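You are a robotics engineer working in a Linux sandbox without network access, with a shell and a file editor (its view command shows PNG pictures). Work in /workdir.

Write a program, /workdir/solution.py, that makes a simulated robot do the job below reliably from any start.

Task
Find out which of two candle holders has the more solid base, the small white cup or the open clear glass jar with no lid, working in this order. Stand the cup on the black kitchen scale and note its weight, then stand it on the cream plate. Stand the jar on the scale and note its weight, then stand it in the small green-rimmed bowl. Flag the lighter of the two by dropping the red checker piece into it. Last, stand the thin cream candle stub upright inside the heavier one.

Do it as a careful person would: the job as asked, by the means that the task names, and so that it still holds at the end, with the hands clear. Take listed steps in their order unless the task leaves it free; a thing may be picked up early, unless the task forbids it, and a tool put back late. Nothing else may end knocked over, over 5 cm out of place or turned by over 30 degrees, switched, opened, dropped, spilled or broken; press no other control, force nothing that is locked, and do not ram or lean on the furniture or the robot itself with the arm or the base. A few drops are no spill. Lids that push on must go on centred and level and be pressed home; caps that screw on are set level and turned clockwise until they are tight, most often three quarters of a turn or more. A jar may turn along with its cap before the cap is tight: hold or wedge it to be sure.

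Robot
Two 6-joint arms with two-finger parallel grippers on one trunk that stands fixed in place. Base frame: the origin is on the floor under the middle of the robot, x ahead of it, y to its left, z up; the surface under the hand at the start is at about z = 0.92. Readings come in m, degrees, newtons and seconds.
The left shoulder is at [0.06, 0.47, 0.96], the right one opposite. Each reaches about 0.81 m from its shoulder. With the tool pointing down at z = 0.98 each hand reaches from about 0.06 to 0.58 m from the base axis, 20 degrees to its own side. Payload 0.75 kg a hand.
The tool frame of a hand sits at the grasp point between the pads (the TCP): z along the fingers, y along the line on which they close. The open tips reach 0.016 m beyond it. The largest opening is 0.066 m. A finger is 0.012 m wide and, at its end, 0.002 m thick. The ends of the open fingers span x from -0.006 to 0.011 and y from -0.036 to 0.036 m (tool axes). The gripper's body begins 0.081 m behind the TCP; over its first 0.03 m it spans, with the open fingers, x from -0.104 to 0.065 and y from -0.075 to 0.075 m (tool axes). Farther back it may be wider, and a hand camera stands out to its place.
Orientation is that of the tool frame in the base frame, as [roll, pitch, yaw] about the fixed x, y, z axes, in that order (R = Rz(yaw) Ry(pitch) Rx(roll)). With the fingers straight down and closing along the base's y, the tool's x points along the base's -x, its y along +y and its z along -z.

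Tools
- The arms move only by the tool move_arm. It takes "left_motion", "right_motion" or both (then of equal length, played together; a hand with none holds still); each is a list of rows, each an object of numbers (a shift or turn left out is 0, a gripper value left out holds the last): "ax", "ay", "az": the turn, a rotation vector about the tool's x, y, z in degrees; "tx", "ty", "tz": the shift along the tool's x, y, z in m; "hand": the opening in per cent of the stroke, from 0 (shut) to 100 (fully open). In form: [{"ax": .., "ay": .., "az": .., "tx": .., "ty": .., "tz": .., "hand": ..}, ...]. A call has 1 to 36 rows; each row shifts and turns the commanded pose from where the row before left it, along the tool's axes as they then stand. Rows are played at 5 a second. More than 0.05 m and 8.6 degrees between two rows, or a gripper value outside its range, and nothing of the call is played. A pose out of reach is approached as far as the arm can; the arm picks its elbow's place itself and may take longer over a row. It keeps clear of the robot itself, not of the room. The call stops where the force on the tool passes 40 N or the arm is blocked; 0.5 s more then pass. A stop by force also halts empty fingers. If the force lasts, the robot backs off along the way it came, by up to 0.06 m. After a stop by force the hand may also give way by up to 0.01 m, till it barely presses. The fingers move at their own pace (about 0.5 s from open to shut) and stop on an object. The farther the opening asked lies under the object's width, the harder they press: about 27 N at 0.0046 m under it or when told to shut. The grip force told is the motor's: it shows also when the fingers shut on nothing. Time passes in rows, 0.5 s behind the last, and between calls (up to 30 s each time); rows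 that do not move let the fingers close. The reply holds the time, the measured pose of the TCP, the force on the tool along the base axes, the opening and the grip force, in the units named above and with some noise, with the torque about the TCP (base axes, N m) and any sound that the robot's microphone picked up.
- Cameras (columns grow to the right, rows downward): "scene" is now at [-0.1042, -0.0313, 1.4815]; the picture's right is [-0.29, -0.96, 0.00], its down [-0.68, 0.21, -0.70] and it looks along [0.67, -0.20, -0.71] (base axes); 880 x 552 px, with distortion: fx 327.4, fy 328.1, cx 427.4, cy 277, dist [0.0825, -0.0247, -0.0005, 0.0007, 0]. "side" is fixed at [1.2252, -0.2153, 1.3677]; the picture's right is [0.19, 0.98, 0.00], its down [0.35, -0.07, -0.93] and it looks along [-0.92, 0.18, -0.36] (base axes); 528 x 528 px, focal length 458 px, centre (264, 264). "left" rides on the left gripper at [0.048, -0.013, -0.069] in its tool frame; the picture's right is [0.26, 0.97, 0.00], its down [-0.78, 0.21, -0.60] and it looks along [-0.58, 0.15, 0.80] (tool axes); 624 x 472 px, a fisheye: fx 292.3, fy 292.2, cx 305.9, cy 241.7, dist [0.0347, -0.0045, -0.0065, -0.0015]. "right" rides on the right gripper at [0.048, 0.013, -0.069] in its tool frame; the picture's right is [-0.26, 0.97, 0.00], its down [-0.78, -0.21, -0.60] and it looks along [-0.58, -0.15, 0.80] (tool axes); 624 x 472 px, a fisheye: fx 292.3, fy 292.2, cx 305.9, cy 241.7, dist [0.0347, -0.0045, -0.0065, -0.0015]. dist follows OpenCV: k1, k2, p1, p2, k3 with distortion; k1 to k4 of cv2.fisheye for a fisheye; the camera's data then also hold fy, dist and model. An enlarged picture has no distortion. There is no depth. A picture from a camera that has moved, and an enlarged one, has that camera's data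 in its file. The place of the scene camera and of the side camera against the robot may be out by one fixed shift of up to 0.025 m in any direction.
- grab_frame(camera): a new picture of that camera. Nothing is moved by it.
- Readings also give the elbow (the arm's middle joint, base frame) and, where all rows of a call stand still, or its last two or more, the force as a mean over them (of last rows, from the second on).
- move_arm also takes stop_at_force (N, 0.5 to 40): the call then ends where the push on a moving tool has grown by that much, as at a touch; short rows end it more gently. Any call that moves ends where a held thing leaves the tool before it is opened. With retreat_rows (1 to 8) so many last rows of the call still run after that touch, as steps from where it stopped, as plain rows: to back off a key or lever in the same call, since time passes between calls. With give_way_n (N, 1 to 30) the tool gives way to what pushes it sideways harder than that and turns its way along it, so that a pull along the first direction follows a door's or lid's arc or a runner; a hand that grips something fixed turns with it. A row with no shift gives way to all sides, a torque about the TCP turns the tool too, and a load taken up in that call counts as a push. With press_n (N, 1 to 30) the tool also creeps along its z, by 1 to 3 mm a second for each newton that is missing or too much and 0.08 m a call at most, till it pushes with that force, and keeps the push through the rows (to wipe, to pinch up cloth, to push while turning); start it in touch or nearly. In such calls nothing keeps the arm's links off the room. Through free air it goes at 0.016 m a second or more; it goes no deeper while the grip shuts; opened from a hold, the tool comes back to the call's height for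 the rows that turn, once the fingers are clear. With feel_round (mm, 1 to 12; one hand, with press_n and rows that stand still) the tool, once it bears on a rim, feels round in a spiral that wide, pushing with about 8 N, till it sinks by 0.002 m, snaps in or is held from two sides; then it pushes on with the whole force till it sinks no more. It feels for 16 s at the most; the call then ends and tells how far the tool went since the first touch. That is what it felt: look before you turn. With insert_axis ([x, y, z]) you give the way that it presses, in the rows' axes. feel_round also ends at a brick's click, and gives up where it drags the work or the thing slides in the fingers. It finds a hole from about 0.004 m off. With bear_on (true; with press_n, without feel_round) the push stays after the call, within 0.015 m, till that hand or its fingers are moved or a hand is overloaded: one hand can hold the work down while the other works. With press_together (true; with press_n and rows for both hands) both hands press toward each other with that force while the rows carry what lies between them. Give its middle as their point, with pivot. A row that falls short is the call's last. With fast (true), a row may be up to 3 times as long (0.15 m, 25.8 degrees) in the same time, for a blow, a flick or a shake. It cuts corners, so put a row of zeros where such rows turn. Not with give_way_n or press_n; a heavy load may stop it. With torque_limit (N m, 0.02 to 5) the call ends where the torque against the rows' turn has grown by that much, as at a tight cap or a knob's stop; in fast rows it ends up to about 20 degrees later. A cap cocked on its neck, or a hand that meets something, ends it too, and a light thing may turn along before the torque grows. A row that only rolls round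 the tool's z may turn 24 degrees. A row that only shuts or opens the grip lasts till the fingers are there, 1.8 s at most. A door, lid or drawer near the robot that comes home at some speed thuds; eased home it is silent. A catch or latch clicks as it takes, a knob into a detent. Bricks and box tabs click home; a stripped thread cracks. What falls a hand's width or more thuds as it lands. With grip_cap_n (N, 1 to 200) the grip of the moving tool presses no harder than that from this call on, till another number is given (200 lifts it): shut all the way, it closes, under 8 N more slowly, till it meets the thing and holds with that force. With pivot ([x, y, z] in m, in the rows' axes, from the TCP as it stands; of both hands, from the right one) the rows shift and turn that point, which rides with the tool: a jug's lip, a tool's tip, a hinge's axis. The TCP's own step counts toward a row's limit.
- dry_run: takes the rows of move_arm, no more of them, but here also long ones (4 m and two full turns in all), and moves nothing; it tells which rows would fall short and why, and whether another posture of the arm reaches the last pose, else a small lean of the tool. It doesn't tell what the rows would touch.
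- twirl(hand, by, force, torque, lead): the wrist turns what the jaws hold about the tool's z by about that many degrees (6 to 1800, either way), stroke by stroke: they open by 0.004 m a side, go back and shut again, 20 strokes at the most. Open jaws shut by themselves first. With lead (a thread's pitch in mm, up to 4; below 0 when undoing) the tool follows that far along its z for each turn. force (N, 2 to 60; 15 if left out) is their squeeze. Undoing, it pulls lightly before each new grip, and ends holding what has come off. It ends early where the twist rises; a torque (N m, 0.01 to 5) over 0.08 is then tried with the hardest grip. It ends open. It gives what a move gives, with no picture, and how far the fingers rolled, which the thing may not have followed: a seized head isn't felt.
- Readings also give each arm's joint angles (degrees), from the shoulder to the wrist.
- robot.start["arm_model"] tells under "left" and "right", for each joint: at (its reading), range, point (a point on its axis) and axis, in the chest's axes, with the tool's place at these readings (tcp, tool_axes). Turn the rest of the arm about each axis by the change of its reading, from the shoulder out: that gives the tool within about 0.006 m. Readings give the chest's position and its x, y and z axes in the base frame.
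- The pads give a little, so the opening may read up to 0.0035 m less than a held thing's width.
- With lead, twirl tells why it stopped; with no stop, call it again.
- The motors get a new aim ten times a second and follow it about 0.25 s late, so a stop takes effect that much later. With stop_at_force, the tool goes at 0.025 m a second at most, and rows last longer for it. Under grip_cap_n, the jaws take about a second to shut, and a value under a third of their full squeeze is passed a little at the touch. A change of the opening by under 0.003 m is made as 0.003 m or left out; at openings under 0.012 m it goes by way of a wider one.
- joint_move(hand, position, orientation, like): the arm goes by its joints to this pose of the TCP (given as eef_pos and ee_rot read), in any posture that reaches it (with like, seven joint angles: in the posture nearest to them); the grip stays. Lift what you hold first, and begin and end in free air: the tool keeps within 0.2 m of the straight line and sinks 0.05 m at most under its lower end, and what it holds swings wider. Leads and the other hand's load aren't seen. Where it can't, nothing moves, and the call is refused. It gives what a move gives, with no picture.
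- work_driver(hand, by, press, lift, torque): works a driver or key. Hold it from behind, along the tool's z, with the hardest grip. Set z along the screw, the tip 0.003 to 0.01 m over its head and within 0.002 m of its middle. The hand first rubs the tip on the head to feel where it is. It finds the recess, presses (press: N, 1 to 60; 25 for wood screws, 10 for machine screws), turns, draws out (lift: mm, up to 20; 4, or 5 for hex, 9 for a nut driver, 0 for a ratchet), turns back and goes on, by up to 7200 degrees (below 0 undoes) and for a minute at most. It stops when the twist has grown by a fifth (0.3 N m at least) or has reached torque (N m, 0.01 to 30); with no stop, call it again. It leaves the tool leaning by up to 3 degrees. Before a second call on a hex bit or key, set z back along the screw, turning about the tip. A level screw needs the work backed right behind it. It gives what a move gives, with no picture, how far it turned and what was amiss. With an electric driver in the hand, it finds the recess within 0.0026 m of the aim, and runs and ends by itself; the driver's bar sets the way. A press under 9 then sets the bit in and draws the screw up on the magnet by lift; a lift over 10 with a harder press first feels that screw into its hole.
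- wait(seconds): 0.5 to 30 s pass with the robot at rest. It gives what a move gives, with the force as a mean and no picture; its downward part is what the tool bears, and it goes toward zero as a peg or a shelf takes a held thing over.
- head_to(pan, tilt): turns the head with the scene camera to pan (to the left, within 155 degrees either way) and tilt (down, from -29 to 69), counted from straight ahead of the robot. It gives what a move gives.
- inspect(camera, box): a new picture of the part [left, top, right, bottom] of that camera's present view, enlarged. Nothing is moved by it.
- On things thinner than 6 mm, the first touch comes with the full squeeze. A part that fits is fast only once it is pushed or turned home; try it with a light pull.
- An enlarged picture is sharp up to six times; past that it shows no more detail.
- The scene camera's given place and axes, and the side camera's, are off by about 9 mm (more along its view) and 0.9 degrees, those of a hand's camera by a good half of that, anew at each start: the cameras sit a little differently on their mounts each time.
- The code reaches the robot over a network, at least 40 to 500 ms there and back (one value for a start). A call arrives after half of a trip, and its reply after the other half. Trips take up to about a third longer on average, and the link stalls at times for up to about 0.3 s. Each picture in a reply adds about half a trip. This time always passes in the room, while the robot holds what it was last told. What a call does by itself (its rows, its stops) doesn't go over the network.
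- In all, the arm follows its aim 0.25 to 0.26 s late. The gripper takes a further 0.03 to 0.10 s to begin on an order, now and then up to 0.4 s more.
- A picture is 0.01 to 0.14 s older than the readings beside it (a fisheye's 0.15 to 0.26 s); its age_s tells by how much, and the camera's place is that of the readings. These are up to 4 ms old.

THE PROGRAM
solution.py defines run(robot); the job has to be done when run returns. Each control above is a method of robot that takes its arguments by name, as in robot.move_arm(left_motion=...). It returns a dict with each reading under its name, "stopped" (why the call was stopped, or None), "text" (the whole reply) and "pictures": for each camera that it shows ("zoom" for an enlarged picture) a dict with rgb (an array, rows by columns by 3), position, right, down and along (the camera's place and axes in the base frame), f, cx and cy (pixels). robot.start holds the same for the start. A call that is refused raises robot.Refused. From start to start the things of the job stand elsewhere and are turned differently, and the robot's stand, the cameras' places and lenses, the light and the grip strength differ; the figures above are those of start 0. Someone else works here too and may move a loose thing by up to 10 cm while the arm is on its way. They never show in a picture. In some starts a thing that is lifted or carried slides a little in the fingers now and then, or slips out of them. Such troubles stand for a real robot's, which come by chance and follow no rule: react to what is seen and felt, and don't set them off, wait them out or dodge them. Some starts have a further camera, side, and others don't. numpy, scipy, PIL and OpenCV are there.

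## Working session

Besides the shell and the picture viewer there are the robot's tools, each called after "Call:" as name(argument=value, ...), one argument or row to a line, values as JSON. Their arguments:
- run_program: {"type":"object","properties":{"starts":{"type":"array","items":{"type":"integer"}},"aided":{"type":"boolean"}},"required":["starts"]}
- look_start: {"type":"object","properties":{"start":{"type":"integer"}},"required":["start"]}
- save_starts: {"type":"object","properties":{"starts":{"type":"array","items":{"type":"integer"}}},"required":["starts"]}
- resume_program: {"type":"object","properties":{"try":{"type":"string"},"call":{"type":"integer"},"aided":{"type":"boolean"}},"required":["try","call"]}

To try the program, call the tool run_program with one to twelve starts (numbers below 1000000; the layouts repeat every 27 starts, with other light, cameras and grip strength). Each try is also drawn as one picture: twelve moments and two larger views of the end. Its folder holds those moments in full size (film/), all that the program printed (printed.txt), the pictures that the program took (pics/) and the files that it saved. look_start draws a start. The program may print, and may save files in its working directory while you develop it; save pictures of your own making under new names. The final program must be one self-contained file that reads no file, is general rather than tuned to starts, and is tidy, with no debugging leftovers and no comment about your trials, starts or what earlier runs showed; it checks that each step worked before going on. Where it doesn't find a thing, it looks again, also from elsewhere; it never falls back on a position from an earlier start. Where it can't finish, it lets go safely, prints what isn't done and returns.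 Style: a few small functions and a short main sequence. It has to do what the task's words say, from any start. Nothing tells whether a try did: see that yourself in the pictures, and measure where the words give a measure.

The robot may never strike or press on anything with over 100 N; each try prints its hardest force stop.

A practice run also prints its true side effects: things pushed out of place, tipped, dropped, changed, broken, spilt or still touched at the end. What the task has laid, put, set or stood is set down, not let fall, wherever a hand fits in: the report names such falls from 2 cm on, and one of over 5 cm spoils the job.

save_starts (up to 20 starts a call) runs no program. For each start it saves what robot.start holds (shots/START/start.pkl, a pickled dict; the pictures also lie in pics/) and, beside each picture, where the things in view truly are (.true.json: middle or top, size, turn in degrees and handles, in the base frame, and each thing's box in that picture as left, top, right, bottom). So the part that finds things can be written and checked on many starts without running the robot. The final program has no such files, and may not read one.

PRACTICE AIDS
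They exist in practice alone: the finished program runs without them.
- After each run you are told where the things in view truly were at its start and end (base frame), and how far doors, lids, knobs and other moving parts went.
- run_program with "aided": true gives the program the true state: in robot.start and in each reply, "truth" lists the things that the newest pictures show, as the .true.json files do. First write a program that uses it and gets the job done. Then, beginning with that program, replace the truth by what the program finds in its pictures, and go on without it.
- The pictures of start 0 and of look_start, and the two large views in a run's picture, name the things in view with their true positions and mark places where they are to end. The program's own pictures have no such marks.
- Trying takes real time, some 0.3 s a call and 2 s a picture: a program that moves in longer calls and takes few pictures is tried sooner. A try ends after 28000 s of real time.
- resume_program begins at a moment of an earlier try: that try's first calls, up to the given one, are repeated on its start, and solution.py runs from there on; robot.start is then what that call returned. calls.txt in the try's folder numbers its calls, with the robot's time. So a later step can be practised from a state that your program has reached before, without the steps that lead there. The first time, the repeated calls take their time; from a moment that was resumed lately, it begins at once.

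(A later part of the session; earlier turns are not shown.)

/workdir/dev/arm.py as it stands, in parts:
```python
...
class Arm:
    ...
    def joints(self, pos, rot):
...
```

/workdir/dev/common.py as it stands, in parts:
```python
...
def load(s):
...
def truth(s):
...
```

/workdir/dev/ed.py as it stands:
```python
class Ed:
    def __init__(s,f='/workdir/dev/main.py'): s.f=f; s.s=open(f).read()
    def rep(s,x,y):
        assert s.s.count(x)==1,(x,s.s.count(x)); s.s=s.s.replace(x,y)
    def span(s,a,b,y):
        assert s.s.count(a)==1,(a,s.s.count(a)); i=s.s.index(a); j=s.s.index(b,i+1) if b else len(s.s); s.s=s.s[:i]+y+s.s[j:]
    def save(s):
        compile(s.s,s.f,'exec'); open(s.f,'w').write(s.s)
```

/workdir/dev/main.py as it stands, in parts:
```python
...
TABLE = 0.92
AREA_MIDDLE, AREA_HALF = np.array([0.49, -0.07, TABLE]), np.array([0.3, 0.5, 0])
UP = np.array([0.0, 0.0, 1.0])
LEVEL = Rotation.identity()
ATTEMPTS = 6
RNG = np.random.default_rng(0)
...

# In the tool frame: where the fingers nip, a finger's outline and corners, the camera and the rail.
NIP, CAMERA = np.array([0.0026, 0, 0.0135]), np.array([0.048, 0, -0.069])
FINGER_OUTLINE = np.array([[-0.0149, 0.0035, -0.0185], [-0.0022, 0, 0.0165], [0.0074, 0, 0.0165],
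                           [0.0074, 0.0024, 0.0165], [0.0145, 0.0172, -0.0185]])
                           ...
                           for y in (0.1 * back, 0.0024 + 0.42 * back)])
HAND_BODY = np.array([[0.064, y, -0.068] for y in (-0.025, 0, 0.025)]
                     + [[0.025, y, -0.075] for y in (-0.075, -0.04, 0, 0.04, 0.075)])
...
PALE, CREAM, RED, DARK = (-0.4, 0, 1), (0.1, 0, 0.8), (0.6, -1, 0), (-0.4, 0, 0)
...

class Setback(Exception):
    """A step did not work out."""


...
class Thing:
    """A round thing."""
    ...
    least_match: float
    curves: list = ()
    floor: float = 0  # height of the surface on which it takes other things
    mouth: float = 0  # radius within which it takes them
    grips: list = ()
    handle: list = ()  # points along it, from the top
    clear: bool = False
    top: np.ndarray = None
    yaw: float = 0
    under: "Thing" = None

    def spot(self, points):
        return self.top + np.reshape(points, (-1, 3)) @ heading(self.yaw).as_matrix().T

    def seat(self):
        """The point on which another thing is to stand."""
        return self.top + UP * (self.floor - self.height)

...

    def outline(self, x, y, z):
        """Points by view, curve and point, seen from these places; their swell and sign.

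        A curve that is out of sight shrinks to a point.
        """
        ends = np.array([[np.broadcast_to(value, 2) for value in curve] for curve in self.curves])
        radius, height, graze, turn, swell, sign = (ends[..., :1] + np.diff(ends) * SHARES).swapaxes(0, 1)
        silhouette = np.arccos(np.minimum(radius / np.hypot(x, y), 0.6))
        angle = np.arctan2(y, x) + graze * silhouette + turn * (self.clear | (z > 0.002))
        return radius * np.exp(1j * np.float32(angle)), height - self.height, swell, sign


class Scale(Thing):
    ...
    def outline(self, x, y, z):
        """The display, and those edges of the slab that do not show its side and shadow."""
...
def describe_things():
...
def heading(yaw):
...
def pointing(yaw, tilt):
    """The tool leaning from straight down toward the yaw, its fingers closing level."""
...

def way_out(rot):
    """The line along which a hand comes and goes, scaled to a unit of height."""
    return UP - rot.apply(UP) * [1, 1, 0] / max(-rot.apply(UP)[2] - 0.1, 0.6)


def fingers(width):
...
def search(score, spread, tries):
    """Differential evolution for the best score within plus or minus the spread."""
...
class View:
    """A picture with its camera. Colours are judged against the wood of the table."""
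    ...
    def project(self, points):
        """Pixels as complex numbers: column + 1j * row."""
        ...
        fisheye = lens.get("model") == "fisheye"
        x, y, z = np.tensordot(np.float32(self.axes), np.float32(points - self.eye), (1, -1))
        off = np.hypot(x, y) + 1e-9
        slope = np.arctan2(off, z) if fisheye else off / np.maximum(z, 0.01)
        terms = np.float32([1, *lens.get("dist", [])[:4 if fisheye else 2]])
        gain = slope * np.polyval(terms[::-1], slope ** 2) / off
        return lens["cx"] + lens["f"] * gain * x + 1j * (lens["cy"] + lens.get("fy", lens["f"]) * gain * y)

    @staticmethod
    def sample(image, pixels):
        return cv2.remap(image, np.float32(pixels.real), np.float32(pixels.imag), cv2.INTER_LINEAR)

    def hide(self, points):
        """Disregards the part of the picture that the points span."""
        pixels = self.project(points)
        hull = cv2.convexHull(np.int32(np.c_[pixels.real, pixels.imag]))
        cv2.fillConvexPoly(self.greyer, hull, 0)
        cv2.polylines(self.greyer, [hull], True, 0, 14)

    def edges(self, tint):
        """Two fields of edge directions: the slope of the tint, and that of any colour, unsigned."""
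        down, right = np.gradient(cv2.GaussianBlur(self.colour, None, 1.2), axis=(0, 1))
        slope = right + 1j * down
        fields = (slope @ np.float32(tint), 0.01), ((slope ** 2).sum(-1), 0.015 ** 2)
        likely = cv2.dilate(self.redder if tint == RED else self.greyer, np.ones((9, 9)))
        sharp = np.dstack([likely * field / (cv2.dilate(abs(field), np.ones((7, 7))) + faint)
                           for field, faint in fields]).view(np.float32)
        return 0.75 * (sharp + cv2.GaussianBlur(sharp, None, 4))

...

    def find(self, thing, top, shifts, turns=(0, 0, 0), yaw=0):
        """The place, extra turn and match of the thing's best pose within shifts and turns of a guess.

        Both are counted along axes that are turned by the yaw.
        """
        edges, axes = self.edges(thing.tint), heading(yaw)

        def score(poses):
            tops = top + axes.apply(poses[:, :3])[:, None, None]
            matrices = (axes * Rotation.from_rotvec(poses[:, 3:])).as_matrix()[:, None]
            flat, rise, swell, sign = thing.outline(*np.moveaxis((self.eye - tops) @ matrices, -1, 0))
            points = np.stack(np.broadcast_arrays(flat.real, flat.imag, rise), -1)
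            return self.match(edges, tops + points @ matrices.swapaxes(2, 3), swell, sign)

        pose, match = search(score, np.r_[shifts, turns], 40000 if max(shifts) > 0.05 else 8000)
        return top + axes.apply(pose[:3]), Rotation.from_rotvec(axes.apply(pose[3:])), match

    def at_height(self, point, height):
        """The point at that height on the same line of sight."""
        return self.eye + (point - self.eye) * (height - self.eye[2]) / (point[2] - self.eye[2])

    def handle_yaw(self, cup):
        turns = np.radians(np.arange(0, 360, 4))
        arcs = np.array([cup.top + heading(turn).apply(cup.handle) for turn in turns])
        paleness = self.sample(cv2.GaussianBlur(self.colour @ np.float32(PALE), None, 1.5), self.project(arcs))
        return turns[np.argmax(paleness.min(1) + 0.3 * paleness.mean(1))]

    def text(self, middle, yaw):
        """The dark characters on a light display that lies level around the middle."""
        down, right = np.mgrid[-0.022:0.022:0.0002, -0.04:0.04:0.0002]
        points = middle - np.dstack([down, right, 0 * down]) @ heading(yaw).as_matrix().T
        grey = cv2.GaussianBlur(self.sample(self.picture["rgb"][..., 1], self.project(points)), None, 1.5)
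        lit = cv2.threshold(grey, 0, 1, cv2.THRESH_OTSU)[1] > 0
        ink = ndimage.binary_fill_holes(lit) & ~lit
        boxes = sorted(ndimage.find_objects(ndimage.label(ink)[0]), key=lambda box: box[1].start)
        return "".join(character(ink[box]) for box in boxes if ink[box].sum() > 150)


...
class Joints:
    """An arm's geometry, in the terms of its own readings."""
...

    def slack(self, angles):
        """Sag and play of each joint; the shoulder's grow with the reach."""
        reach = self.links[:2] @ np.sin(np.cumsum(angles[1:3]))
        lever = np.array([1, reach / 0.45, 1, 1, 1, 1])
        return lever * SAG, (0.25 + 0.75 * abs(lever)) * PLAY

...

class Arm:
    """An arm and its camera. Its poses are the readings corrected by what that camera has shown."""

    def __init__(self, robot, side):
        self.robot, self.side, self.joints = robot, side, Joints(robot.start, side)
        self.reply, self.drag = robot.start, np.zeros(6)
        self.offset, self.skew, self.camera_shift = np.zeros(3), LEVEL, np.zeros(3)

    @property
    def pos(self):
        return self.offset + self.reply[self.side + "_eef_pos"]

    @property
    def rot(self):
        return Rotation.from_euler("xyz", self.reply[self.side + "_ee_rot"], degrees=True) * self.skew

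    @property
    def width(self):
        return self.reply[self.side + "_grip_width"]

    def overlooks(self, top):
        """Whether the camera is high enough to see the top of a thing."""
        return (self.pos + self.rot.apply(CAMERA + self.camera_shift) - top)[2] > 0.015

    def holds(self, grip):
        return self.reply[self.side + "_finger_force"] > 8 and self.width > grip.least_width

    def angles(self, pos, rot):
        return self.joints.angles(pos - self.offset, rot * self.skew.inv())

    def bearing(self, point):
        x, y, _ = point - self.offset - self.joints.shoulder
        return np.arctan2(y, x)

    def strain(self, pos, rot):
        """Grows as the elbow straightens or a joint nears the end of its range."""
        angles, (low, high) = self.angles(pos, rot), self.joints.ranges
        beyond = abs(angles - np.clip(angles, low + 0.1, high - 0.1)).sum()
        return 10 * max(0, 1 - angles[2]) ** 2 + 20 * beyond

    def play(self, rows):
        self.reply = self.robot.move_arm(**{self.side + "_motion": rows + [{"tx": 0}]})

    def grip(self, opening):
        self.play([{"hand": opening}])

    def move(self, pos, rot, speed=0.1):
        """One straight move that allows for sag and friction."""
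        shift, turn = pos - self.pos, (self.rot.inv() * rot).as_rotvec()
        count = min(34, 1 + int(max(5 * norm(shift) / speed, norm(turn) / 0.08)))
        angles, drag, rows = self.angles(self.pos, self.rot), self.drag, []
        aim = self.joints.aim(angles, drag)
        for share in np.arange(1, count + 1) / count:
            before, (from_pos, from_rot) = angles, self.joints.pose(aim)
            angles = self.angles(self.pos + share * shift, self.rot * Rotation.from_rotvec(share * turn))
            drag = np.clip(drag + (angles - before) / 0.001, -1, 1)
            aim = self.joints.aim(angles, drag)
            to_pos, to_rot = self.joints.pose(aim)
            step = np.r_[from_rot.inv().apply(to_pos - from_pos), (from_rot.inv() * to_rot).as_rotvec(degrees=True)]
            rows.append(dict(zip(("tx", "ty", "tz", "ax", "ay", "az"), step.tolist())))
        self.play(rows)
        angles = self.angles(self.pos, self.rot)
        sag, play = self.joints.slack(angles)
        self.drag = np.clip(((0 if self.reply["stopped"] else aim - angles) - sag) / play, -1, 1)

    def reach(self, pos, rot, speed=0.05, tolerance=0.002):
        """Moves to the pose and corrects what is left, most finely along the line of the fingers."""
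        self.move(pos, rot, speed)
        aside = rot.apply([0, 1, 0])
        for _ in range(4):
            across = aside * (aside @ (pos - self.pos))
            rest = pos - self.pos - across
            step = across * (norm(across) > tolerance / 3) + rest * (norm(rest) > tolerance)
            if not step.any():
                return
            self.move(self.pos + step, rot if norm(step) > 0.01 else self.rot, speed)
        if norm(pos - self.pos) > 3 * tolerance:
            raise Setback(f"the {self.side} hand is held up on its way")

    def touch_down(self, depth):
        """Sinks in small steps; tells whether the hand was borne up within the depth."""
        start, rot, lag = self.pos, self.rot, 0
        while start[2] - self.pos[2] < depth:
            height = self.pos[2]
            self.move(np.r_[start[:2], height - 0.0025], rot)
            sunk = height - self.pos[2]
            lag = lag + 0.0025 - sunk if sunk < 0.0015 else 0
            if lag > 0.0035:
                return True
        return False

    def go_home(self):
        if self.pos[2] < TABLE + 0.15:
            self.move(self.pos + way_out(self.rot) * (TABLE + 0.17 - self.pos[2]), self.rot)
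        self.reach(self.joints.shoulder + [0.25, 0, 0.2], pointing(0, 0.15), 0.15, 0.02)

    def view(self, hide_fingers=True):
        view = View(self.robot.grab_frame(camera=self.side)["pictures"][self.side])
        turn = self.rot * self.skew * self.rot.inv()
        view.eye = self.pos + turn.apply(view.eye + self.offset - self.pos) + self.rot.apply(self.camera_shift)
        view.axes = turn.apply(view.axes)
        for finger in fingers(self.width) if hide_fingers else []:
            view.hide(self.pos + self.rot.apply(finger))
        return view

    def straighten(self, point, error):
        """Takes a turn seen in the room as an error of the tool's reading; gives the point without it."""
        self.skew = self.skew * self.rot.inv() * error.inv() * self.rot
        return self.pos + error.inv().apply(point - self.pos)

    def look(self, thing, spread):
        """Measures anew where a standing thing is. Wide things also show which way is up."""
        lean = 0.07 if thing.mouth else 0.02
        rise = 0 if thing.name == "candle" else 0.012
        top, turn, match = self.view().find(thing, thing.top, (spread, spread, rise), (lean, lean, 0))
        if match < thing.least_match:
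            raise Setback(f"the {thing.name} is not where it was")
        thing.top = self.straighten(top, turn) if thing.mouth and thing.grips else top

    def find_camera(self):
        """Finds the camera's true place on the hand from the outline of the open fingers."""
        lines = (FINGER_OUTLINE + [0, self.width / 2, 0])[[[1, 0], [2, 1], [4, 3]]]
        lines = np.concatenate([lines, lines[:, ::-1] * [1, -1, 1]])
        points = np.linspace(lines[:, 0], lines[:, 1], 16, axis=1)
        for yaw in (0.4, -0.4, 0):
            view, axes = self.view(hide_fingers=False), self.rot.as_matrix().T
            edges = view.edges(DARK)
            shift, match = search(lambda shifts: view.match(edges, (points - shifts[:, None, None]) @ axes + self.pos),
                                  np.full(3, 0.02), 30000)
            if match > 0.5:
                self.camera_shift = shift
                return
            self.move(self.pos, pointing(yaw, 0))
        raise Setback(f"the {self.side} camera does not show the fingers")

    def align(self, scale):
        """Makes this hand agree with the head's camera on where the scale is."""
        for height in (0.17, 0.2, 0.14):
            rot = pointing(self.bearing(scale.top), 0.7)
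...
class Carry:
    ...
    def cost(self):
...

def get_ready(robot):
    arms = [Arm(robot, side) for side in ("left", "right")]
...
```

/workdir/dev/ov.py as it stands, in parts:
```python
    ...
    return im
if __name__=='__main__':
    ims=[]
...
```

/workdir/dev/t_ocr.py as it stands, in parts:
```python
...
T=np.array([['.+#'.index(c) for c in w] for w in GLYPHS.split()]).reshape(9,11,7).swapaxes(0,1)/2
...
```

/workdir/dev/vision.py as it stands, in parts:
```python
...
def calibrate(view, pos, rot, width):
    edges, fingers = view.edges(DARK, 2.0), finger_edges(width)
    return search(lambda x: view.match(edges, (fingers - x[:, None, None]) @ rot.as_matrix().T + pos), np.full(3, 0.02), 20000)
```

View /workdir/view/a.png

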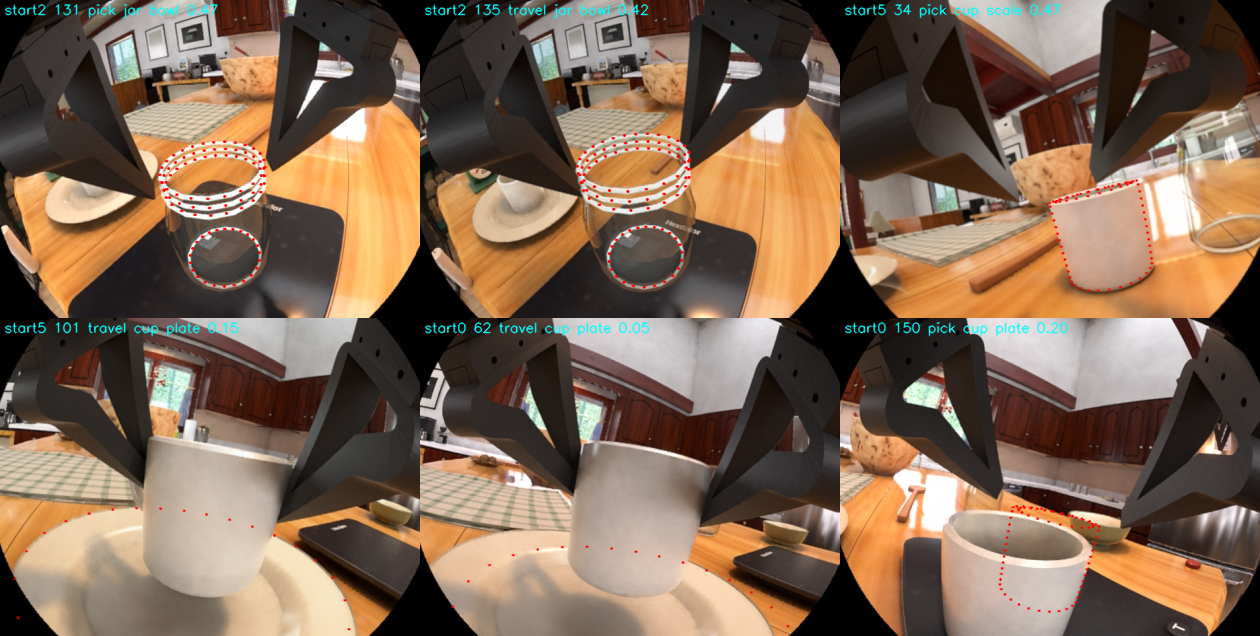

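```bash
cd /workdir; export OMP_NUM_THREADS=1
cat > dev/t_q.py <<'E'
import pickle,glob,sys,numpy as np,itertools
for r in sorted(glob.glob('/workdir/runs/'+sys.argv[1])):
    L=pickle.load(open(r+'/log.pkl','rb')); out=[]
    for tag,g in itertools.groupby(L,key=lambda e:e['tag']):
        g=[e for e in g if e['name']=='move_arm']
        if not g or sys.argv[2] not in tag or tag.startswith('let_go'): continue
        side='left' if 'left_motion' in g[0]['args'] else 'right'
        q=np.array([e['read'][side+'_joint angles'] for e in g])[:,3:]; F=max(np.linalg.norm(e['read'][side+'_force']) for e in g)
        out.append(f"{tag[:4]} {side[0]} {np.round(q[0]).astype(int)}{np.round(q[-1]).astype(int)} F{F:.0f}")
    print(r[-7:],' | '.join(out).replace('  ',' ').replace('  ',' '))
E
python dev/t_q.py '01[67]_*' 'cup scale'; grep -h "CARRY.*cup scale" runs/017_*/debug.txt | cut -c1-100; cat dev/t_plan.py | head -50
```

```text
_start3 pick r [ 95 22 27 -36][ 67 19 26 -30] F21 | trav r [ 63 17 32 -28][ 94 -17 19 14] F27 | lowe r [ 94 -18 18 14][ 95 -20 16 16] F17
_start0 pick r [77 2 57 -3][69 1 46 -2] F25 | trav r [65 1 52 -2][102 2 40 -4] F18 | lowe r [102 2 40 -4][105 2 35 -4] F18
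_start1 pick r [ 89 -62 47 76][ 56 -60 38 68] F25 | trav r [ 43 -46 46 50][105 -28 9 26] F23 | lowe r [105 -25 9 23][ 112 -141 7 140] F15
start18 pick r [ 97 -10 27 5][ 66 -11 23 8] F24 | trav r [62 -9 29 6][103 -14 14 11] F30 | lowe r [104 -15 14 12][106 -22 10 19] F19
_start2 pick r [ 87 -48 46 69][ 60 -44 38 60] F26 | trav r [ 48 -33 50 46][98 -3 21 6] F23 | lowe r [99 -2 21 5][107 -4 7 7] F19
_start4 pick r [92 -1 36 4][67 0 34 2] F21 | trav r [62 0 40 2][95 -1 26 3] F19 | lowe r [95 -2 26 4][98 -1 21 3] F18
_start5 pick r [98 1 24 4][85 0 16 4] F16 | pick r [ 95 -18 12 24][58 -9 16 13] F27 | trav r [44 -5 32 9][44 -5 32 9] F12 | pick r [90 -2 17 6][54 2 18 2] F26 | trav r [48 2 26 2][109 -3 2 6] F19 | lowe r [109 -3 1 7][112 5 -6 -1] F18
_start6 pick l [77 1 57 1][67 0 48 2] F23 | trav l [62 0 54 2][85 0 45 2] F22 | lowe l [85 -1 45 2][88 -1 42 3] F15
_start7 pick r [ 98 -60 27 65][ 82 -78 22 84] F19
CARRY 16 cup scale right (0, 0, -0.022) tilt 34 swing 0 handle -39 cost 0.48 skew [ 1.1 -1.   1.8]
CARRY 18 cup scale right (0, 0, -0.022) tilt 62 swing -24 handle 33 cost 1.44 skew [-2.9 -0.8  3.2]
CARRY 16 cup scale right (0, 0, -0.022) tilt 54 swing 0 handle -40 cost 0.77 skew [-2.9 -1.7  4.4]
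CARRY 16 cup scale right (0, 0, -0.022) tilt 54 swing -24 handle -16 cost 1.07 skew [-0.3  0.4 -3.1]
CARRY 16 cup scale right (0, 0, -0.022) tilt 46 swing 0 handle -46 cost 0.64 skew [-0.3 -0.4 -2.2]
CARRY 16 cup scale right (0, 0, -0.022) tilt 54 swing 0 handle -40 cost 0.75 skew [-0.  -0.8 -4.4]
CARRY 29 cup scale right (0.007, 0.029, -0.01) tilt 62 swing 0 handle -34 cost 1.89 skew [-0.1  1.2 
CARRY 50 cup scale right (0, 0, -0.012) tilt 62 swing 0 handle -28 cost 2.09 skew [-0.5 -1.7 -3.7]
CARRY 16 cup scale left (0, 0, -0.022) tilt 34 swing -0 handle 40 cost 0.49 skew [-0.6 -1.3  1.9]
CARRY 16 cup scale right (0, 0, -0.022) tilt 62 swing -12 handle -51 cost 1.02 skew [-2.8  0.4  4.6]
import sys,types,time; sys.path.insert(0,'/workdir/dev')
from main import *; from common import load,truth; import tr
for s in range(27):
    rb=types.SimpleNamespace(start=load(s)); T=truth(s); tb=Table.__new__(Table); tb.arms=[Arm(rb,x) for x in('left','right')]; tb.things=describe_things()
    scale, plate, bowl, jar, cup, checker, candle = tb.things
    try:
        for t in tb.things: t.top=tr.top(T,t.name)
    except KeyError as e: print(s,'no',e); continue
    cup.yaw=np.radians(T['espresso cup']['yaw']); print('%2d'%s,end=' '); t0=time.time()
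    for a,b in((cup,scale),(cup,plate),(jar,scale),(jar,bowl),(checker,jar),(candle,cup)):
        c=plan(tb,a,b)
        if c is None: print('NONE',end='|'); a.top=b.seat()+UP*a.height; continue
        z=c.pick_rot.apply(UP); yaw=np.arctan2(z[1],z[0]); el=min(c.arm.angles(c.hand_at(t,r),r)[2] for t,r in((a.top,c.pick_rot),(c.goal()[0],c.put_rot)))
        print(c.arm.side[0]+str(a.grips.index(c.grip)),'t%2.0f s%3.0f e%2.0f %.1f'%(np.degrees(np.arccos(-z[2])),np.degrees(yaw-c.arm.bearing(a.top)),np.degrees(el),c.cost()),'h%4.0f'%((np.degrees(a.yaw-yaw)+180)%360-180) if a is cup else '',end='|')
        a.yaw+=c.arm.bearing(b.seat())-yaw; a.top=b.seat()+UP*a.height
    print(round(time.time()-t0),flush=True)
```

```bash
cd /workdir; export OMP_NUM_THREADS=1; cp dev/main.py dev/main_v2.py; python - <<'E'
import sys; sys.path.insert(0,'dev')
from ed import Ed
e=Ed()
e.span('HAND_BODY =','GLYPHS','''HAND_BODY = np.array([[x, y, z] for x, half, z in ((0.064, 0.025, -0.068), (0.025, 0.075, -0.075),
                                                   (-0.025, 0.075, -0.075), (-0.104, 0.025, -0.081),
                                                   (0.035, 0.035, -0.13), (0.035, 0.035, -0.19))
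                      for y in np.linspace(-half, half, 4)])

''')
e.rep("a finger's outline and corners, the camera and the rail.","the camera, a finger's outline and corners, the hand.")
e.rep('''LEVEL = Rotation.identity()
''','''LEVEL, ANY_LEAN = Rotation.identity(), (1.75, 1.75, 0)
''')
e.rep('''

class Setback''','''
Fit = namedtuple("Fit", "match top rot")


class Setback''')
e.rep('''cost")

Fit''','''cost")
Fit''')
e.span('    yaw: float = 0\n','    def outline(self, x, y, z):\n        """Points by','''    rot: Rotation = LEVEL
    under: "Thing" = None

    @property
    def leans(self):
        return slant(self.rot)[1] > 0.1

    def spot(self, points):
        return self.top + np.reshape(points, (-1, 3)) @ self.rot.as_matrix().T

    def seat(self):
        """The point on which another thing is to stand."""
        return self.top + UP * (self.floor - self.height)

    def distance(self, points, core=(0, 0)):
        """How far points are from the body, whose hollow counts as a cone; negative inside it."""
        local = (points - self.top) @ self.rot.as_matrix()
        out, up = norm(np.maximum(abs(local[..., :2]) - core, 0), axis=-1), local[..., 2] + self.height
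        outside = np.maximum(out - self.radius, abs(up - self.height / 2) - self.height / 2)
        wall = np.arctan2(self.height - self.floor, self.radius - self.mouth)
        inside = np.minimum(up - self.floor, (up - self.floor) * np.cos(wall) + (self.mouth - out) * np.sin(wall))
        return np.maximum(outside, inside) if self.mouth else outside

''')
e.rep('''def way_out(''','''def slant(rot):
    """Toward which yaw a turned thing leans, and how far."""
    x, y, z = rot.apply(UP)
    return np.arctan2(y, x), np.arctan2(np.hypot(x, y), z)


def way_out(''')
e.rep('''    def edges(self, tint):''','''    def hide_unchanged(self, earlier):
        change = abs(cv2.GaussianBlur(self.colour - earlier.colour, None, 2)).max(-1)
        changed = cv2.dilate(change, np.ones((15, 15))) > 0.08
        self.greyer, self.redder = self.greyer * changed, self.redder * changed

    def edges(self, tint):''')
e.span('    def find(self, thing','    def at_height','''    def find(self, thing, top, shifts, turns=(0, 0, 0), rot=LEVEL):
        """The thing's best pose within shifts and turns of a guess, along its axes and about its middle."""
        edges, half = self.edges(thing.tint), UP * thing.height / 2

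        def place(poses):
            turned = Rotation.from_rotvec(poses[..., 3:])
            return top + rot.apply(poses[..., :3] + turned.apply(half) - half), rot * turned

        def score(poses):
            tops, rots = place(poses)
            tops, matrices = tops[:, None, None], rots.as_matrix()[:, None]
            flat, rise, swell, sign = thing.outline(*np.moveaxis((self.eye - tops) @ matrices, -1, 0))
            points = np.stack(np.broadcast_arrays(flat.real, flat.imag, rise), -1)
            return self.match(edges, tops + points @ matrices.swapaxes(2, 3), swell, sign)

        pose, match = search(score, np.r_[shifts, turns], 40000 if max(shifts) > 0.03 else 8000)
        return Fit(match, *place(pose))

''')
e.span('    def handle_yaw','    def text','''    def with_handle(self, cup):
        """The cup's turn, rolled about its axis to where the handle shows."""
        rots = [cup.rot * heading(turn) for turn in np.radians(np.arange(0, 360, 4))]
        arcs = np.array([cup.top + rot.apply(cup.handle) for rot in rots])
        paleness = self.sample(cv2.GaussianBlur(self.colour @ np.float32(PALE), None, 1.5), self.project(arcs))
        return rots[np.argmax(paleness.min(1) + 0.3 * paleness.mean(1))]

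''')
e.rep('def text(self, middle, yaw)','def text(self, middle, rot)')
e.rep('@ heading(yaw).as_matrix().T\n        grey','@ rot.as_matrix().T\n        grey')
e.span('class Arm:','def get_ready','''class Arm:
    """An arm and its camera. Its poses are the readings corrected by what that camera has shown."""

    def __init__(self, robot, side):
        self.robot, self.side, self.joints = robot, side, Joints(robot.start, side)
        self.reply, self.drag, self.least_width = robot.start, np.zeros(6), None
        self.offset, self.skew, self.camera_shift = np.zeros(3), LEVEL, np.zeros(3)

    @property
    def pos(self):
        return self.offset + self.reply[self.side + "_eef_pos"]

    @property
    def rot(self):
        return Rotation.from_euler("xyz", self.reply[self.side + "_ee_rot"], degrees=True) * self.skew

    @property
    def width(self):
        return self.reply[self.side + "_grip_width"]

    def overlooks(self, top):
        """Whether the camera is high enough to see the top of a thing."""
        return (self.pos + self.rot.apply(CAMERA + self.camera_shift) - top)[2] > 0.015

    def angles(self, pos, rot):
        return self.joints.angles(pos - self.offset, rot * self.skew.inv())

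    def bearing(self, point):
        x, y, _ = point - self.offset - self.joints.shoulder
        return np.arctan2(y, x)

    def play(self, rows):
        """Plays the rows and makes sure that what is to be held is between the fingers."""
        self.reply = self.robot.move_arm(**{self.side + "_motion": rows + [{"tx": 0}]})
        if self.least_width and self.width < self.least_width:
            self.least_width = None
            raise Setback(f"the {self.side} hand has lost its hold")

    def grip(self, opening, least_width=None):
        self.least_width = least_width
        self.play([{"hand": opening}])

    def move(self, pos, rot, speed=0.1):
        """One straight move that allows for sag and friction, and rolls the way that the wrist can."""
        angles, drag, rows = self.angles(self.pos, self.rot), self.drag, []
        shift, roll = pos - self.pos, self.joints.roll(self.angles(pos, rot)) - self.joints.roll(angles)
        turn = (self.rot.inv() * rot * heading(-roll)).as_rotvec()
        count = min(34, 1 + int(max(5 * norm(shift) / speed, norm(turn + UP * roll) / 0.08)))
        aim = self.joints.aim(angles, drag)
        for share in np.arange(1, count + 1) / count:
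            before, (from_pos, from_rot) = angles, self.joints.pose(aim)
            turned = self.rot * Rotation.from_rotvec(share * turn) * heading(share * roll)
            angles = self.angles(self.pos + share * shift, turned)
            drag = np.clip(drag + (angles - before) / 0.001, -1, 1)
            aim = self.joints.aim(angles, drag)
            to_pos, to_rot = self.joints.pose(aim)
            step = np.r_[from_rot.inv().apply(to_pos - from_pos), (from_rot.inv() * to_rot).as_rotvec(degrees=True)]
            rows.append(dict(zip(("tx", "ty", "tz", "ax", "ay", "az"), step.tolist())))
        try:
            self.play(rows)
        finally:
            angles = self.angles(self.pos, self.rot)
            sag, play = self.joints.slack(angles)
            self.drag = -sag / play if self.reply["stopped"] else np.clip((aim - angles - sag) / play, -1, 1)

    def reach(self, pos, rot, speed=0.05, tolerance=0.002):
        """Moves to the pose and corrects what is left, most finely along the line of the fingers."""
        self.move(pos, rot, speed)
        aside = rot.apply([0, 1, 0])
        for _ in range(4):
            left = pos - self.pos
            across = aside * (aside @ left)
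            step = across * (norm(across) > tolerance / 3) + (left - across) * (norm(left - across) > tolerance)
            if not step.any():
                return
            self.move(self.pos + step, rot if norm(step) > 0.01 else self.rot, speed)
            if norm(pos - self.pos) > max(3 * tolerance, 0.8 * norm(left)):
                raise Setback(f"the {self.side} hand is held up on its way")

    def touch_down(self, depth):
        """Sinks in small steps; tells whether the hand was borne up within the depth."""
        start, rot, lag = self.pos, self.rot, 0
        while start[2] - self.pos[2] < depth:
            height = self.pos[2]
            self.move(np.r_[start[:2], height - 0.0025], rot)
            sunk = height - self.pos[2]
            lag = lag + 0.0025 - sunk if sunk < 0.0015 else 0
            if lag > 0.0035:
                return True
        return False

    def go_home(self):
        if self.pos[2] < TABLE + 0.15:
            self.move(self.pos + way_out(self.rot) * (TABLE + 0.17 - self.pos[2]), self.rot)
        self.reach(self.joints.shoulder + [0.25, 0, 0.2], pointing(0, 0.15), 0.15, 0.02)

    def view(self, hide_fingers=True):
        view = View(self.robot.grab_frame(camera=self.side)["pictures"][self.side])
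        turn = self.rot * self.skew * self.rot.inv()
        view.eye = self.pos + turn.apply(view.eye + self.offset - self.pos) + self.rot.apply(self.camera_shift)
        view.axes = turn.apply(view.axes)
        for finger in fingers(self.width) if hide_fingers else []:
            view.hide(self.pos + self.rot.apply(finger))
        return view

    def straighten(self, thing, fit):
        """Takes the turn by which a level thing seems off as an error of the reading; gives its true top."""
        correction = thing.rot * fit.rot.inv()
        self.skew = self.skew * self.rot.inv() * correction * self.rot
        return self.pos + correction.apply(fit.top - self.pos)

    def look(self, thing, spread):
        """Measures anew where a thing is. A standing holder also shows which way is up."""
        if thing.leans:
            rise, lean = spread, 0.25
        else:
            rise, lean = 0 if thing.name == "candle" else 0.012, 0.07 if thing.mouth else 0
        fit = self.view().find(thing, thing.top, (spread, spread, rise), (lean, lean, 0), thing.rot)
        if fit.match < thing.least_match:
            raise Setback(f"the {thing.name} is not where it was")
        if thing.leans:
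            thing.top, thing.rot = fit.top, fit.rot
        else:
            thing.top = self.straighten(thing, fit) if thing.mouth and thing.grips else fit.top

    def find_camera(self):
        """Finds the camera's true place on the hand from the outline of the open fingers."""
        lines = (FINGER_OUTLINE + [0, self.width / 2, 0])[[[1, 0], [2, 1], [4, 3]]]
        lines = np.concatenate([lines, lines[:, ::-1] * [1, -1, 1]])
        points = np.linspace(lines[:, 0], lines[:, 1], 16, axis=1)
        for yaw in (0.4, -0.4, 0):
            view, axes = self.view(hide_fingers=False), self.rot.as_matrix().T
            edges = view.edges(DARK)
            shift, match = search(lambda shifts: view.match(edges, (points - shifts[:, None, None]) @ axes + self.pos),
                                  np.full(3, 0.02), 30000)
            if match > 0.5:
                self.camera_shift = shift
                return
            self.move(self.pos, pointing(yaw, 0))
        raise Setback(f"the {self.side} camera does not show the fingers")

    def align(self, scale):
        """Makes this hand agree with the head's camera on where the scale is."""
        for height in (0.17, 0.2, 0.14):
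            rot = pointing(self.bearing(scale.top), 0.7)
            self.reach(scale.top + way_out(rot) * height, rot, 0.15, 0.02)
            fit = self.view().find(scale, scale.top, (0.07, 0.07, 0.03), (0.16,) * 3, scale.rot)
            if fit.match > scale.least_match:
                self.offset = (scale.top - self.straighten(scale, fit)) * [1, 1, 0]
                return
        raise Setback(f"the {self.side} camera does not show the scale")


class Table:
    """The things of the job as the head's camera sees them."""

    def __init__(self, robot, arms):
        self.robot, self.arms, self.things = robot, arms, describe_things()
        self.eye_rise, self.whole = 0, None
        robot.head_to(pan=0, tilt=45)
        self.wide = View(robot.grab_frame(camera="scene")["pictures"]["scene"])

    def others(self, thing):
        return [other for other in self.things if other is not thing and other.top is not None]

    def zoom(self, middle=AREA_MIDDLE + UP * 0.04, half=AREA_HALF * 0.85 + UP * 0.06):
        pixels = self.wide.project(middle + np.array(list(product((-1, 0, 1), repeat=3))) * half)
        rows, columns, _ = self.wide.colour.shape
        box = np.clip([pixels.real.min(), pixels.imag.min(), pixels.real.max(), pixels.imag.max()],
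                      0, [columns - 1, rows - 1] * 2)
        view = View(self.robot.inspect(camera="scene", box=[int(edge) for edge in box])["pictures"]["zoom"])
        view.eye = view.eye + UP * self.eye_rise
        return view

    def views(self):
        """Pictures of the table: the whole of it, then its halves, then from each hand."""
        self.whole = self.zoom()
        yield self.whole
        for side in (1, -1):
            yield self.zoom(AREA_MIDDLE + [0, 0.22 * side, 0.04], [0.3, 0.3, 0.06])
        for arm in self.arms:
            rot = pointing(arm.bearing(AREA_MIDDLE), 0.5)
            arm.reach(AREA_MIDDLE + way_out(rot) * 0.22 - rot.apply(UP) * [0.15, 0.15, 0], rot, 0.15, 0.02)
            view = arm.view()
            arm.go_home()
            yield view

    def survey(self, *needed):
        """Finds all that stands anew, and looks further for as long as a needed thing is missing."""
        missing = [thing for thing in self.things if not thing.leans]
        for view in self.views():
            missing = [thing for thing in missing if not self.locate(view, thing) and thing in needed]
            if not missing:
                return
        raise Setback("cannot find the " + " or the ".join(thing.name for thing in missing))

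    def locate(self, view, thing):
        """Finds a standing thing; where it was before goes first if it matches about as well."""
        rise, turns = (0.035, (0, 0, 0.2)) if isinstance(thing, Scale) else (0.012, (0, 0, 0))
        fit = view.find(thing, AREA_MIDDLE + UP * thing.height, AREA_HALF + UP * rise, turns)
        if thing.top is not None:
            nearby = view.find(thing, thing.top, (0.025, 0.025, rise), turns)
            fit = nearby if 1.3 * nearby.match > fit.match else fit
        if fit.match < thing.least_match:
            return False
        if isinstance(thing, Scale) and thing.top is None:
            self.eye_rise = TABLE + thing.height - fit.top[2]
            view.eye, fit = view.eye + UP * self.eye_rise, fit._replace(top=fit.top + UP * self.eye_rise)
        self.settle(view, thing, fit)
        return True

    def settle(self, view, thing, fit):
        """Slides a found thing along the line of sight until it rests on what is beneath it."""
        _, lean = slant(fit.rot)
        half = fit.rot.apply(UP * thing.height / 2)
        rise = abs(half[2]) + thing.radius * np.sin(lean)
        middle, thing.under = view.at_height(fit.top - half, TABLE + rise), None
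        for other in self.others(thing):
            resting = view.at_height(middle, other.seat()[2] + rise)
            if other.mouth > thing.radius and other.distance(np.r_[resting[:2], other.seat()[2] - 0.002]) < 0:
                seated = norm((resting - other.seat())[:2]) < other.mouth - thing.radius + 0.005
                middle, thing.under = resting, other if seated and lean < 0.1 else None
        thing.top, thing.rot = middle + half, fit.rot
        if thing.handle:
            thing.rot = view.with_handle(thing)

    def trace(self, thing):
        """Looks closely at where the table has changed, for a thing that may have fallen over."""
        view = self.zoom()
        view.hide_unchanged(self.whole)
        fit = view.find(thing, AREA_MIDDLE + UP * thing.height, AREA_HALF, ANY_LEAN)
        top, rot = (fit.top, fit.rot) if fit.match > thing.least_match / 2 else (thing.top, thing.rot)
        top = top + (UP - rot.apply(UP)) * thing.height / 2
        view = self.zoom(top - UP * thing.height / 2, [0.14, 0.14, 0.02])
        upright, free = (view.find(thing, top, (0.04, 0.04, 0.02), turns) for turns in ((0, 0, 0), ANY_LEAN))
        fallen = free.match > max(1.2 * upright.match, thing.least_match)
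        self.settle(view, thing, free if fallen else upright)

    def confirm(self, place):
        """Makes sure that a place is still there, with the arm over it."""
        fit = self.zoom(place.top, [0.2, 0.2, 0]).find(place, place.top, (0.015, 0.01, 0.012), rot=place.rot)
        if fit.match < place.least_match:
            raise Setback(f"the {place.name} is not where it was")

    def read(self, scale):
        """The weight in grams, once the display has shown the same twice running."""
        middle, last = scale.spot([scale.DISPLAY, 0, 0])[0], None
        for _ in range(ATTEMPTS):
            text = self.zoom(middle, [0.04, 0.06, 0]).text(middle, scale.rot)
            grams = int(text[:-1]) if text[:-1].isdigit() and text.endswith("g") else None
            if grams and last and abs(grams - last) <= 1:
                return grams
            last = grams
            self.robot.wait(seconds=1)
        raise Setback("the scale shows no steady weight")


class Carry:
    """One way of taking a thing to a place: which arm, which grip, and how the hand is turned."""

    def __init__(self, table, thing, place, arm, grip, tilt):
        self.table, self.thing, self.place, self.arm, self.grip = table, thing, place, arm, grip
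        self.hold = NIP - pointing(0, tilt).inv().apply(grip.spot)
        self.narrow = place.mouth < 0.06
        self.pick_rot = self.put_rot = pointing(0, tilt)
        self.cost = grip.cost + 0.8 * tilt + 40 * self.narrow * max(0, tilt - 0.75) ** 2

    def hand_at(self, top, rot):
        return top - rot.apply(self.hold)

    def hand_points(self, top, rot, opening):
        return self.hand_at(top, rot) + rot.apply(np.vstack(fingers(0.00066 * opening) + [HAND_BODY]))

    def goal(self):
        """Where the thing's top is to be let go, and whether the fingers get deep enough to stand it."""
        top = self.place.seat() + UP * self.thing.height
        dip = (self.place.mouth - self.thing.radius - 0.009) / 0.42
        short = self.place.top[2] - dip - (top[2] + self.grip.spot[2])
        return top + UP * max(short, 0), short <= 0

    def trouble(self, top, rot, opening, handle):
        """How awkward a pose of the hand is for the arm, and how near it comes to anything."""
        stages = [top + way_out(rot) * height for height in (0, 0.03, 0.1)]
        angles = [self.arm.angles(self.hand_at(stage, rot), rot) for stage in stages[::2]]
        points = np.vstack([self.hand_points(stage, rot, opening) for stage in stages[1::-1]])
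        gaps = [other.distance(points).min() - 0.012 for other in self.table.others(self.thing)]
        gaps += [norm(points - point, axis=1).min() - 0.022 for point in handle]
        gaps += [points[-len(HAND_BODY):, 2].min() - TABLE - 0.012, 3 * (points[:, 2].min() - TABLE - 0.002)]
        return max(map(self.arm.joints.strain, angles)) + (min(0, *gaps) / 0.008) ** 2

    def best_turn(self, top, lean, rot, opening, handle=()):
        """Swings the hand about the thing's axis to where it has least trouble, which adds to the cost."""
        base = Rotation.from_euler("ZY", lean or (self.arm.bearing(top), 0))
        rots = [base * heading(swing) * rot for swing in np.radians(range(0, 360, 10) if lean else range(-60, 61, 10))]
        troubles = [self.trouble(top, rot, opening, handle) for rot in rots]
        self.cost += min(troubles)
        return rots[np.argmin(troubles)]

    def work_out(self):
        """Chooses the hand's turn at both ends; gives the whole cost."""
        thing, grip = self.thing, self.grip
        lean = slant(thing.rot) if thing.leans else None
        self.pick_rot = self.best_turn(thing.top, lean, self.pick_rot, grip.opening, thing.spot(thing.handle))
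        self.put_rot = self.best_turn(self.goal()[0], None, self.put_rot, grip.release)
        return self.cost

    def pick(self):
        """Comes down in stages, looking at the thing from each, and grips it."""
        arm, thing, rot = self.arm, self.thing, self.pick_rot
        depth = thing.radius if thing.leans else -self.grip.spot[2]
        far = max(0.08, TABLE + 0.15 - self.hand_at(thing.top, rot)[2])
        arm.reach(self.hand_at(thing.top, rot) + way_out(rot) * far, rot, 0.15, 0.01)
        arm.look(thing, 0.03)
        arm.grip(self.grip.opening)
        for height in (depth + 0.018, depth / 2):
            arm.reach(self.hand_at(thing.top, rot) + way_out(rot) * height, rot)
            if arm.overlooks(thing.top):
                arm.look(thing, 0.012)
        arm.reach(self.hand_at(thing.top, rot), rot)
        arm.grip(0, self.grip.least_width)
        self.hold[::2] = arm.rot.inv().apply(thing.top - arm.pos)[::2]

    def travel(self, goal, rot):
        """Lifts the thing clear of all that is on the way and brings it over the goal, upright."""
        arm, thing = self.arm, self.thing
        start = arm.pos + arm.rot.apply(self.hold)
        around = np.array([heading(n * np.pi / 6).apply([1, 0, 0]) for n in range(12)])
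        shape = np.vstack([around * thing.radius - UP * thing.height,
                           around * (0.07 if thing.handle else 0) - UP * 0.75 * thing.height,
                           *(self.hand_points(0 * UP, turned, self.grip.release) for turned in (arm.rot, rot))])
        swept = (np.linspace(start, goal, 30)[:, None] * [1, 1, 0] + shape).reshape(-1, 3)
        height = TABLE + 0.12 + thing.height if thing.leans else max(start[2], goal[2]) + 0.015
        while any(other.distance(swept + UP * height).min() < 0.015 for other in self.table.others(thing)):
            height += 0.003
        arm.reach(arm.pos + UP * (height - start[2]), arm.rot, 0.05, 0.004)
        arm.reach(self.hand_at(np.r_[goal[:2], height], rot), rot, 0.1, 0.004)

    def level(self):
        """Measures how the thing hangs in the fingers; gives the hand's turn at which it is upright."""
        arm, thing = self.arm, self.thing
        top, (x, y, _) = arm.pos + arm.rot.apply(self.hold), arm.rot.apply([0, 1, 0])
        if thing.mouth and arm.overlooks(top):
            upright = heading(np.arctan2(-x, y))
            fit = arm.view().find(thing, top, (0.012, 0.004, 0.012), (0.1, 0.35, 0), upright)
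            if fit.match > thing.least_match:
                self.hold = arm.rot.inv().apply(fit.top - arm.pos)
                if slant(fit.rot)[1] > 0.05:
                    return upright * fit.rot.inv() * arm.rot
        return arm.rot

    def lower(self, goal, stand):
        """Levels the thing, brings it down to the goal and lets go."""
        arm, rot = self.arm, self.level()
        pos = self.hand_at(goal, rot)
        arm.reach(np.r_[pos[:2], arm.pos[2]], rot, tolerance=0.003)
        arm.reach(pos + UP * (0.01 if stand else 0), rot, tolerance=0.003)
        if stand and not arm.touch_down(0.025):
            raise Setback(f"the {self.thing.name} did not come to stand")
        self.let_go()

    def let_go(self):
        arm = self.arm
        arm.grip(max(self.grip.release, min(100, arm.width / 0.00066)))
        arm.move(arm.pos + way_out(arm.rot) * 0.05, arm.rot, 0.04)
        arm.grip(100)

    def put(self):
        thing, place = self.thing, self.place
        self.travel(self.goal()[0], self.put_rot)
        if self.narrow:
            self.arm.look(place, 0.03)
        elif place in self.table.things:
            self.table.confirm(place)
        self.lower(*self.goal())
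        slack = place.mouth - thing.radius + 0.004
        fit = self.arm.view().find(thing, place.seat() + UP * thing.height, (slack, slack, 0.006), (0.06, 0.06, 0))
        thing.top, thing.rot = fit.top, LEVEL
        if fit.match < thing.least_match:
            raise Setback(f"the {thing.name} is not seen at the {place.name}")

    def run(self):
        """Does the carry. After a setback, what is still held goes back to where it was."""
        try:
            self.pick()
            self.put()
        except Setback:
            if self.arm.least_width:
                self.travel(self.thing.top, self.pick_rot)
                self.lower(self.thing.top, True)
            else:
                self.let_go()
            raise
        finally:
            self.arm.go_home()


def plan(table, thing, place):
    """The best carry, or None if no arm reaches both ends."""
    options = product(table.arms, thing.grips, np.radians(range(6, 80, 4)))
    best = min((Carry(table, thing, place, *option) for option in options), key=Carry.work_out)
    return best if best.cost < 9 else None


def bring(table, thing, place):
    """Takes the thing to the place. Where one carry can't do that, it is first stood somewhere handy."""
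    table.survey(thing, place)
    foot = np.r_[thing.top[:2], TABLE]
    stopover = table.things[0] if thing.mouth else Thing("table", 0, 0, DARK, 0, mouth=0.06, top=foot)
    for _ in range(ATTEMPTS):
        if thing.under is place:
            return
        carry = plan(table, thing, place) or plan(table, thing, stopover)
        if carry is None:
            raise Setback(f"the {thing.name} is out of reach")
        try:
            carry.run()
            if carry.place is place:
                return
        except (Setback, table.robot.Refused) as setback:
            print(f"Looking again: {setback}.")
            table.trace(thing)
        table.survey(thing, place)
    raise Setback(f"the {thing.name} did not get to the {place.name}")


''')
e.rep('''    def slack(self, angles):''','''    @staticmethod
    def roll(angles):
        return np.angle(np.exp(1j * (angles[3] + angles[5])))

    def strain(self, angles):
        """Grows as the elbow straightens, the hand turns aside or a joint nears the end of its range."""
        beyond = abs(angles - np.clip(angles, self.ranges[0] + 0.1, self.ranges[1] - 0.1))
        beyond[3::2] *= angles[4] > 0.3
        aside = np.arccos(np.clip(Rotation.from_euler("ZYZ", angles[3:]).as_matrix()[1, 1], -1, 1))
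        return 10 * max(0, 1 - angles[2]) ** 2 + 0.4 * aside + 100 * beyond.sum()

    def slack(self, angles):''')
e.save()
E
cat > dev/t_plan.py <<'E'
import sys,types,time,warnings; sys.path.insert(0,'/workdir/dev'); warnings.simplefilter('ignore')
from main import *; from common import load,truth; import tr
def setup(s):
    rb=types.SimpleNamespace(start=load(s)); T=truth(s); tb=Table.__new__(Table); tb.arms=[Arm(rb,x) for x in('left','right')]; tb.things=describe_things()
    for t in tb.things: t.top=tr.top(T,t.name)
    tb.things[4].rot=heading(np.radians(T['espresso cup']['yaw'])); return tb
def desc(c):
    if c is None: return 'NONE'
    a=c.thing; q=[np.degrees(c.arm.angles(c.hand_at(t,r),r)) for t,r in((a.top,c.pick_rot),(c.goal()[0],c.put_rot))]
    g=[min([o.distance(P).min() for o in c.table.others(a)])*1000 for P in (c.hand_points(a.top,c.pick_rot,c.grip.opening),c.hand_points(c.goal()[0],c.put_rot,c.grip.release))]
    P=c.hand_points(a.top,c.pick_rot,c.grip.opening)
    h=min([norm(P-p,axis=1).min()*1000 for p in a.spot(a.handle)],default=0)
    return c.arm.side[0]+str(a.grips.index(c.grip))+' t%2.0f s%3.0f e%2.0f g%.0f/%.0f z%.0f h%.0f %.1f'%(180-np.degrees(slant(c.put_rot)[1]),(np.degrees(slant(c.pick_rot)[0]-c.arm.bearing(a.top))+180)%360-180,min(q[0][2],q[1][2]),*g,(P[:,2].min()-TABLE)*1000,h,c.cost)
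if __name__=='__main__':
  for s in range(int(sys.argv[1]),27,int(sys.argv[2])):
    tb=setup(s); scale, plate, bowl, jar, cup, checker, candle = tb.things; print('%2d'%s,end=' '); t0=time.time()
    for a,b in((cup,scale),(cup,plate),(jar,scale),(jar,bowl),(checker,jar),(candle,cup)):
        c=plan(tb,a,b); print(desc(c),end='|')
        if c: a.rot=c.put_rot*c.pick_rot.inv()*a.rot
        a.top=b.seat()+UP*a.height
    print(round(time.time()-t0),flush=True)
E
timeout 280 python dev/t_plan.py 0 9 & timeout 280 python dev/t_plan.py 1 9; wait
```

```text
 0 r0 t30 s  0 e55 g22/31 z31 h31 0.4|l0 t50 s 10 e54 g30/22 z48 h21 0.8|r0 t42 s  0 e56 g60/72 z71 h0 0.6|r0 t14 s  0 e67 g73/35 z91 h0 0.2|r0 t10 s  0 e70 g65/8 z1 h0 0.5|l0 t18 s  0 e63 g50/7 z45 h0 0.7|5
 1 r0 t58 s-20 e51 g8/27 z27 h37 1.3|l0 t50 s-30 e51 g30/22 z48 h23 1.1|r0 t38 s  0 e53 g57/72 z71 h0 0.6|r0 t26 s  0 e61 g72/34 z90 h0 0.4|r0 t14 s  0 e67 g48/8 z1 h0 0.7|l0 t18 s  0 e66 g50/7 z45 h0 0.7|5
 9 r0 t30 s  0 e55 g22/31 z31 h31 0.4|r0 t50 s  0 e53 g30/22 z48 h31 0.8|r0 t38 s  0 e54 g62/72 z71 h0 0.6|r0 t14 s  0 e67 g73/35 z91 h0 0.2|r0 t 6 s  0 e78 g42/8 z2 h0 0.3|l0 t18 s  0 e62 g21/7 z45 h0 0.7|5
10 l0 t42 s  0 e57 g19/31 z31 h29 0.6|l0 t26 s  0 e54 g31/31 z49 h28 0.4|r0 t38 s  0 e57 g53/72 z71 h0 0.5|r0 t26 s  0 e59 g72/34 z90 h0 0.4|r0 t14 s  0 e71 g91/8 z1 h0 0.6|l0 t 6 s  0 e72 g27/8 z46 h0 0.3|5
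18 r0 t50 s  0 e55 g18/30 z30 h31 0.7|l0 t46 s 10 e55 g21/29 z48 h25 0.8|r0 t26 s  0 e61 g54/72 z72 h0 0.4|r0 t26 s  0 e61 g72/34 z90 h0 0.4|r0 t 6 s  0 e84 g10/8 z2 h0 0.3|l0 t26 s  0 e60 g26/6 z44 h0 0.8|5
19 l0 t54 s  0 e54 g16/30 z30 h29 0.8|l0 t26 s  0 e54 g31/31 z49 h28 0.4|r0 t38 s  0 e56 g42/72 z71 h0 0.5|r0 t26 s  0 e59 g72/34 z90 h0 0.4|r0 t22 s  0 e64 g114/7 z0 h0 1.0|l0 t 6 s  0 e72 g54/8 z46 h0 0.3|5
```

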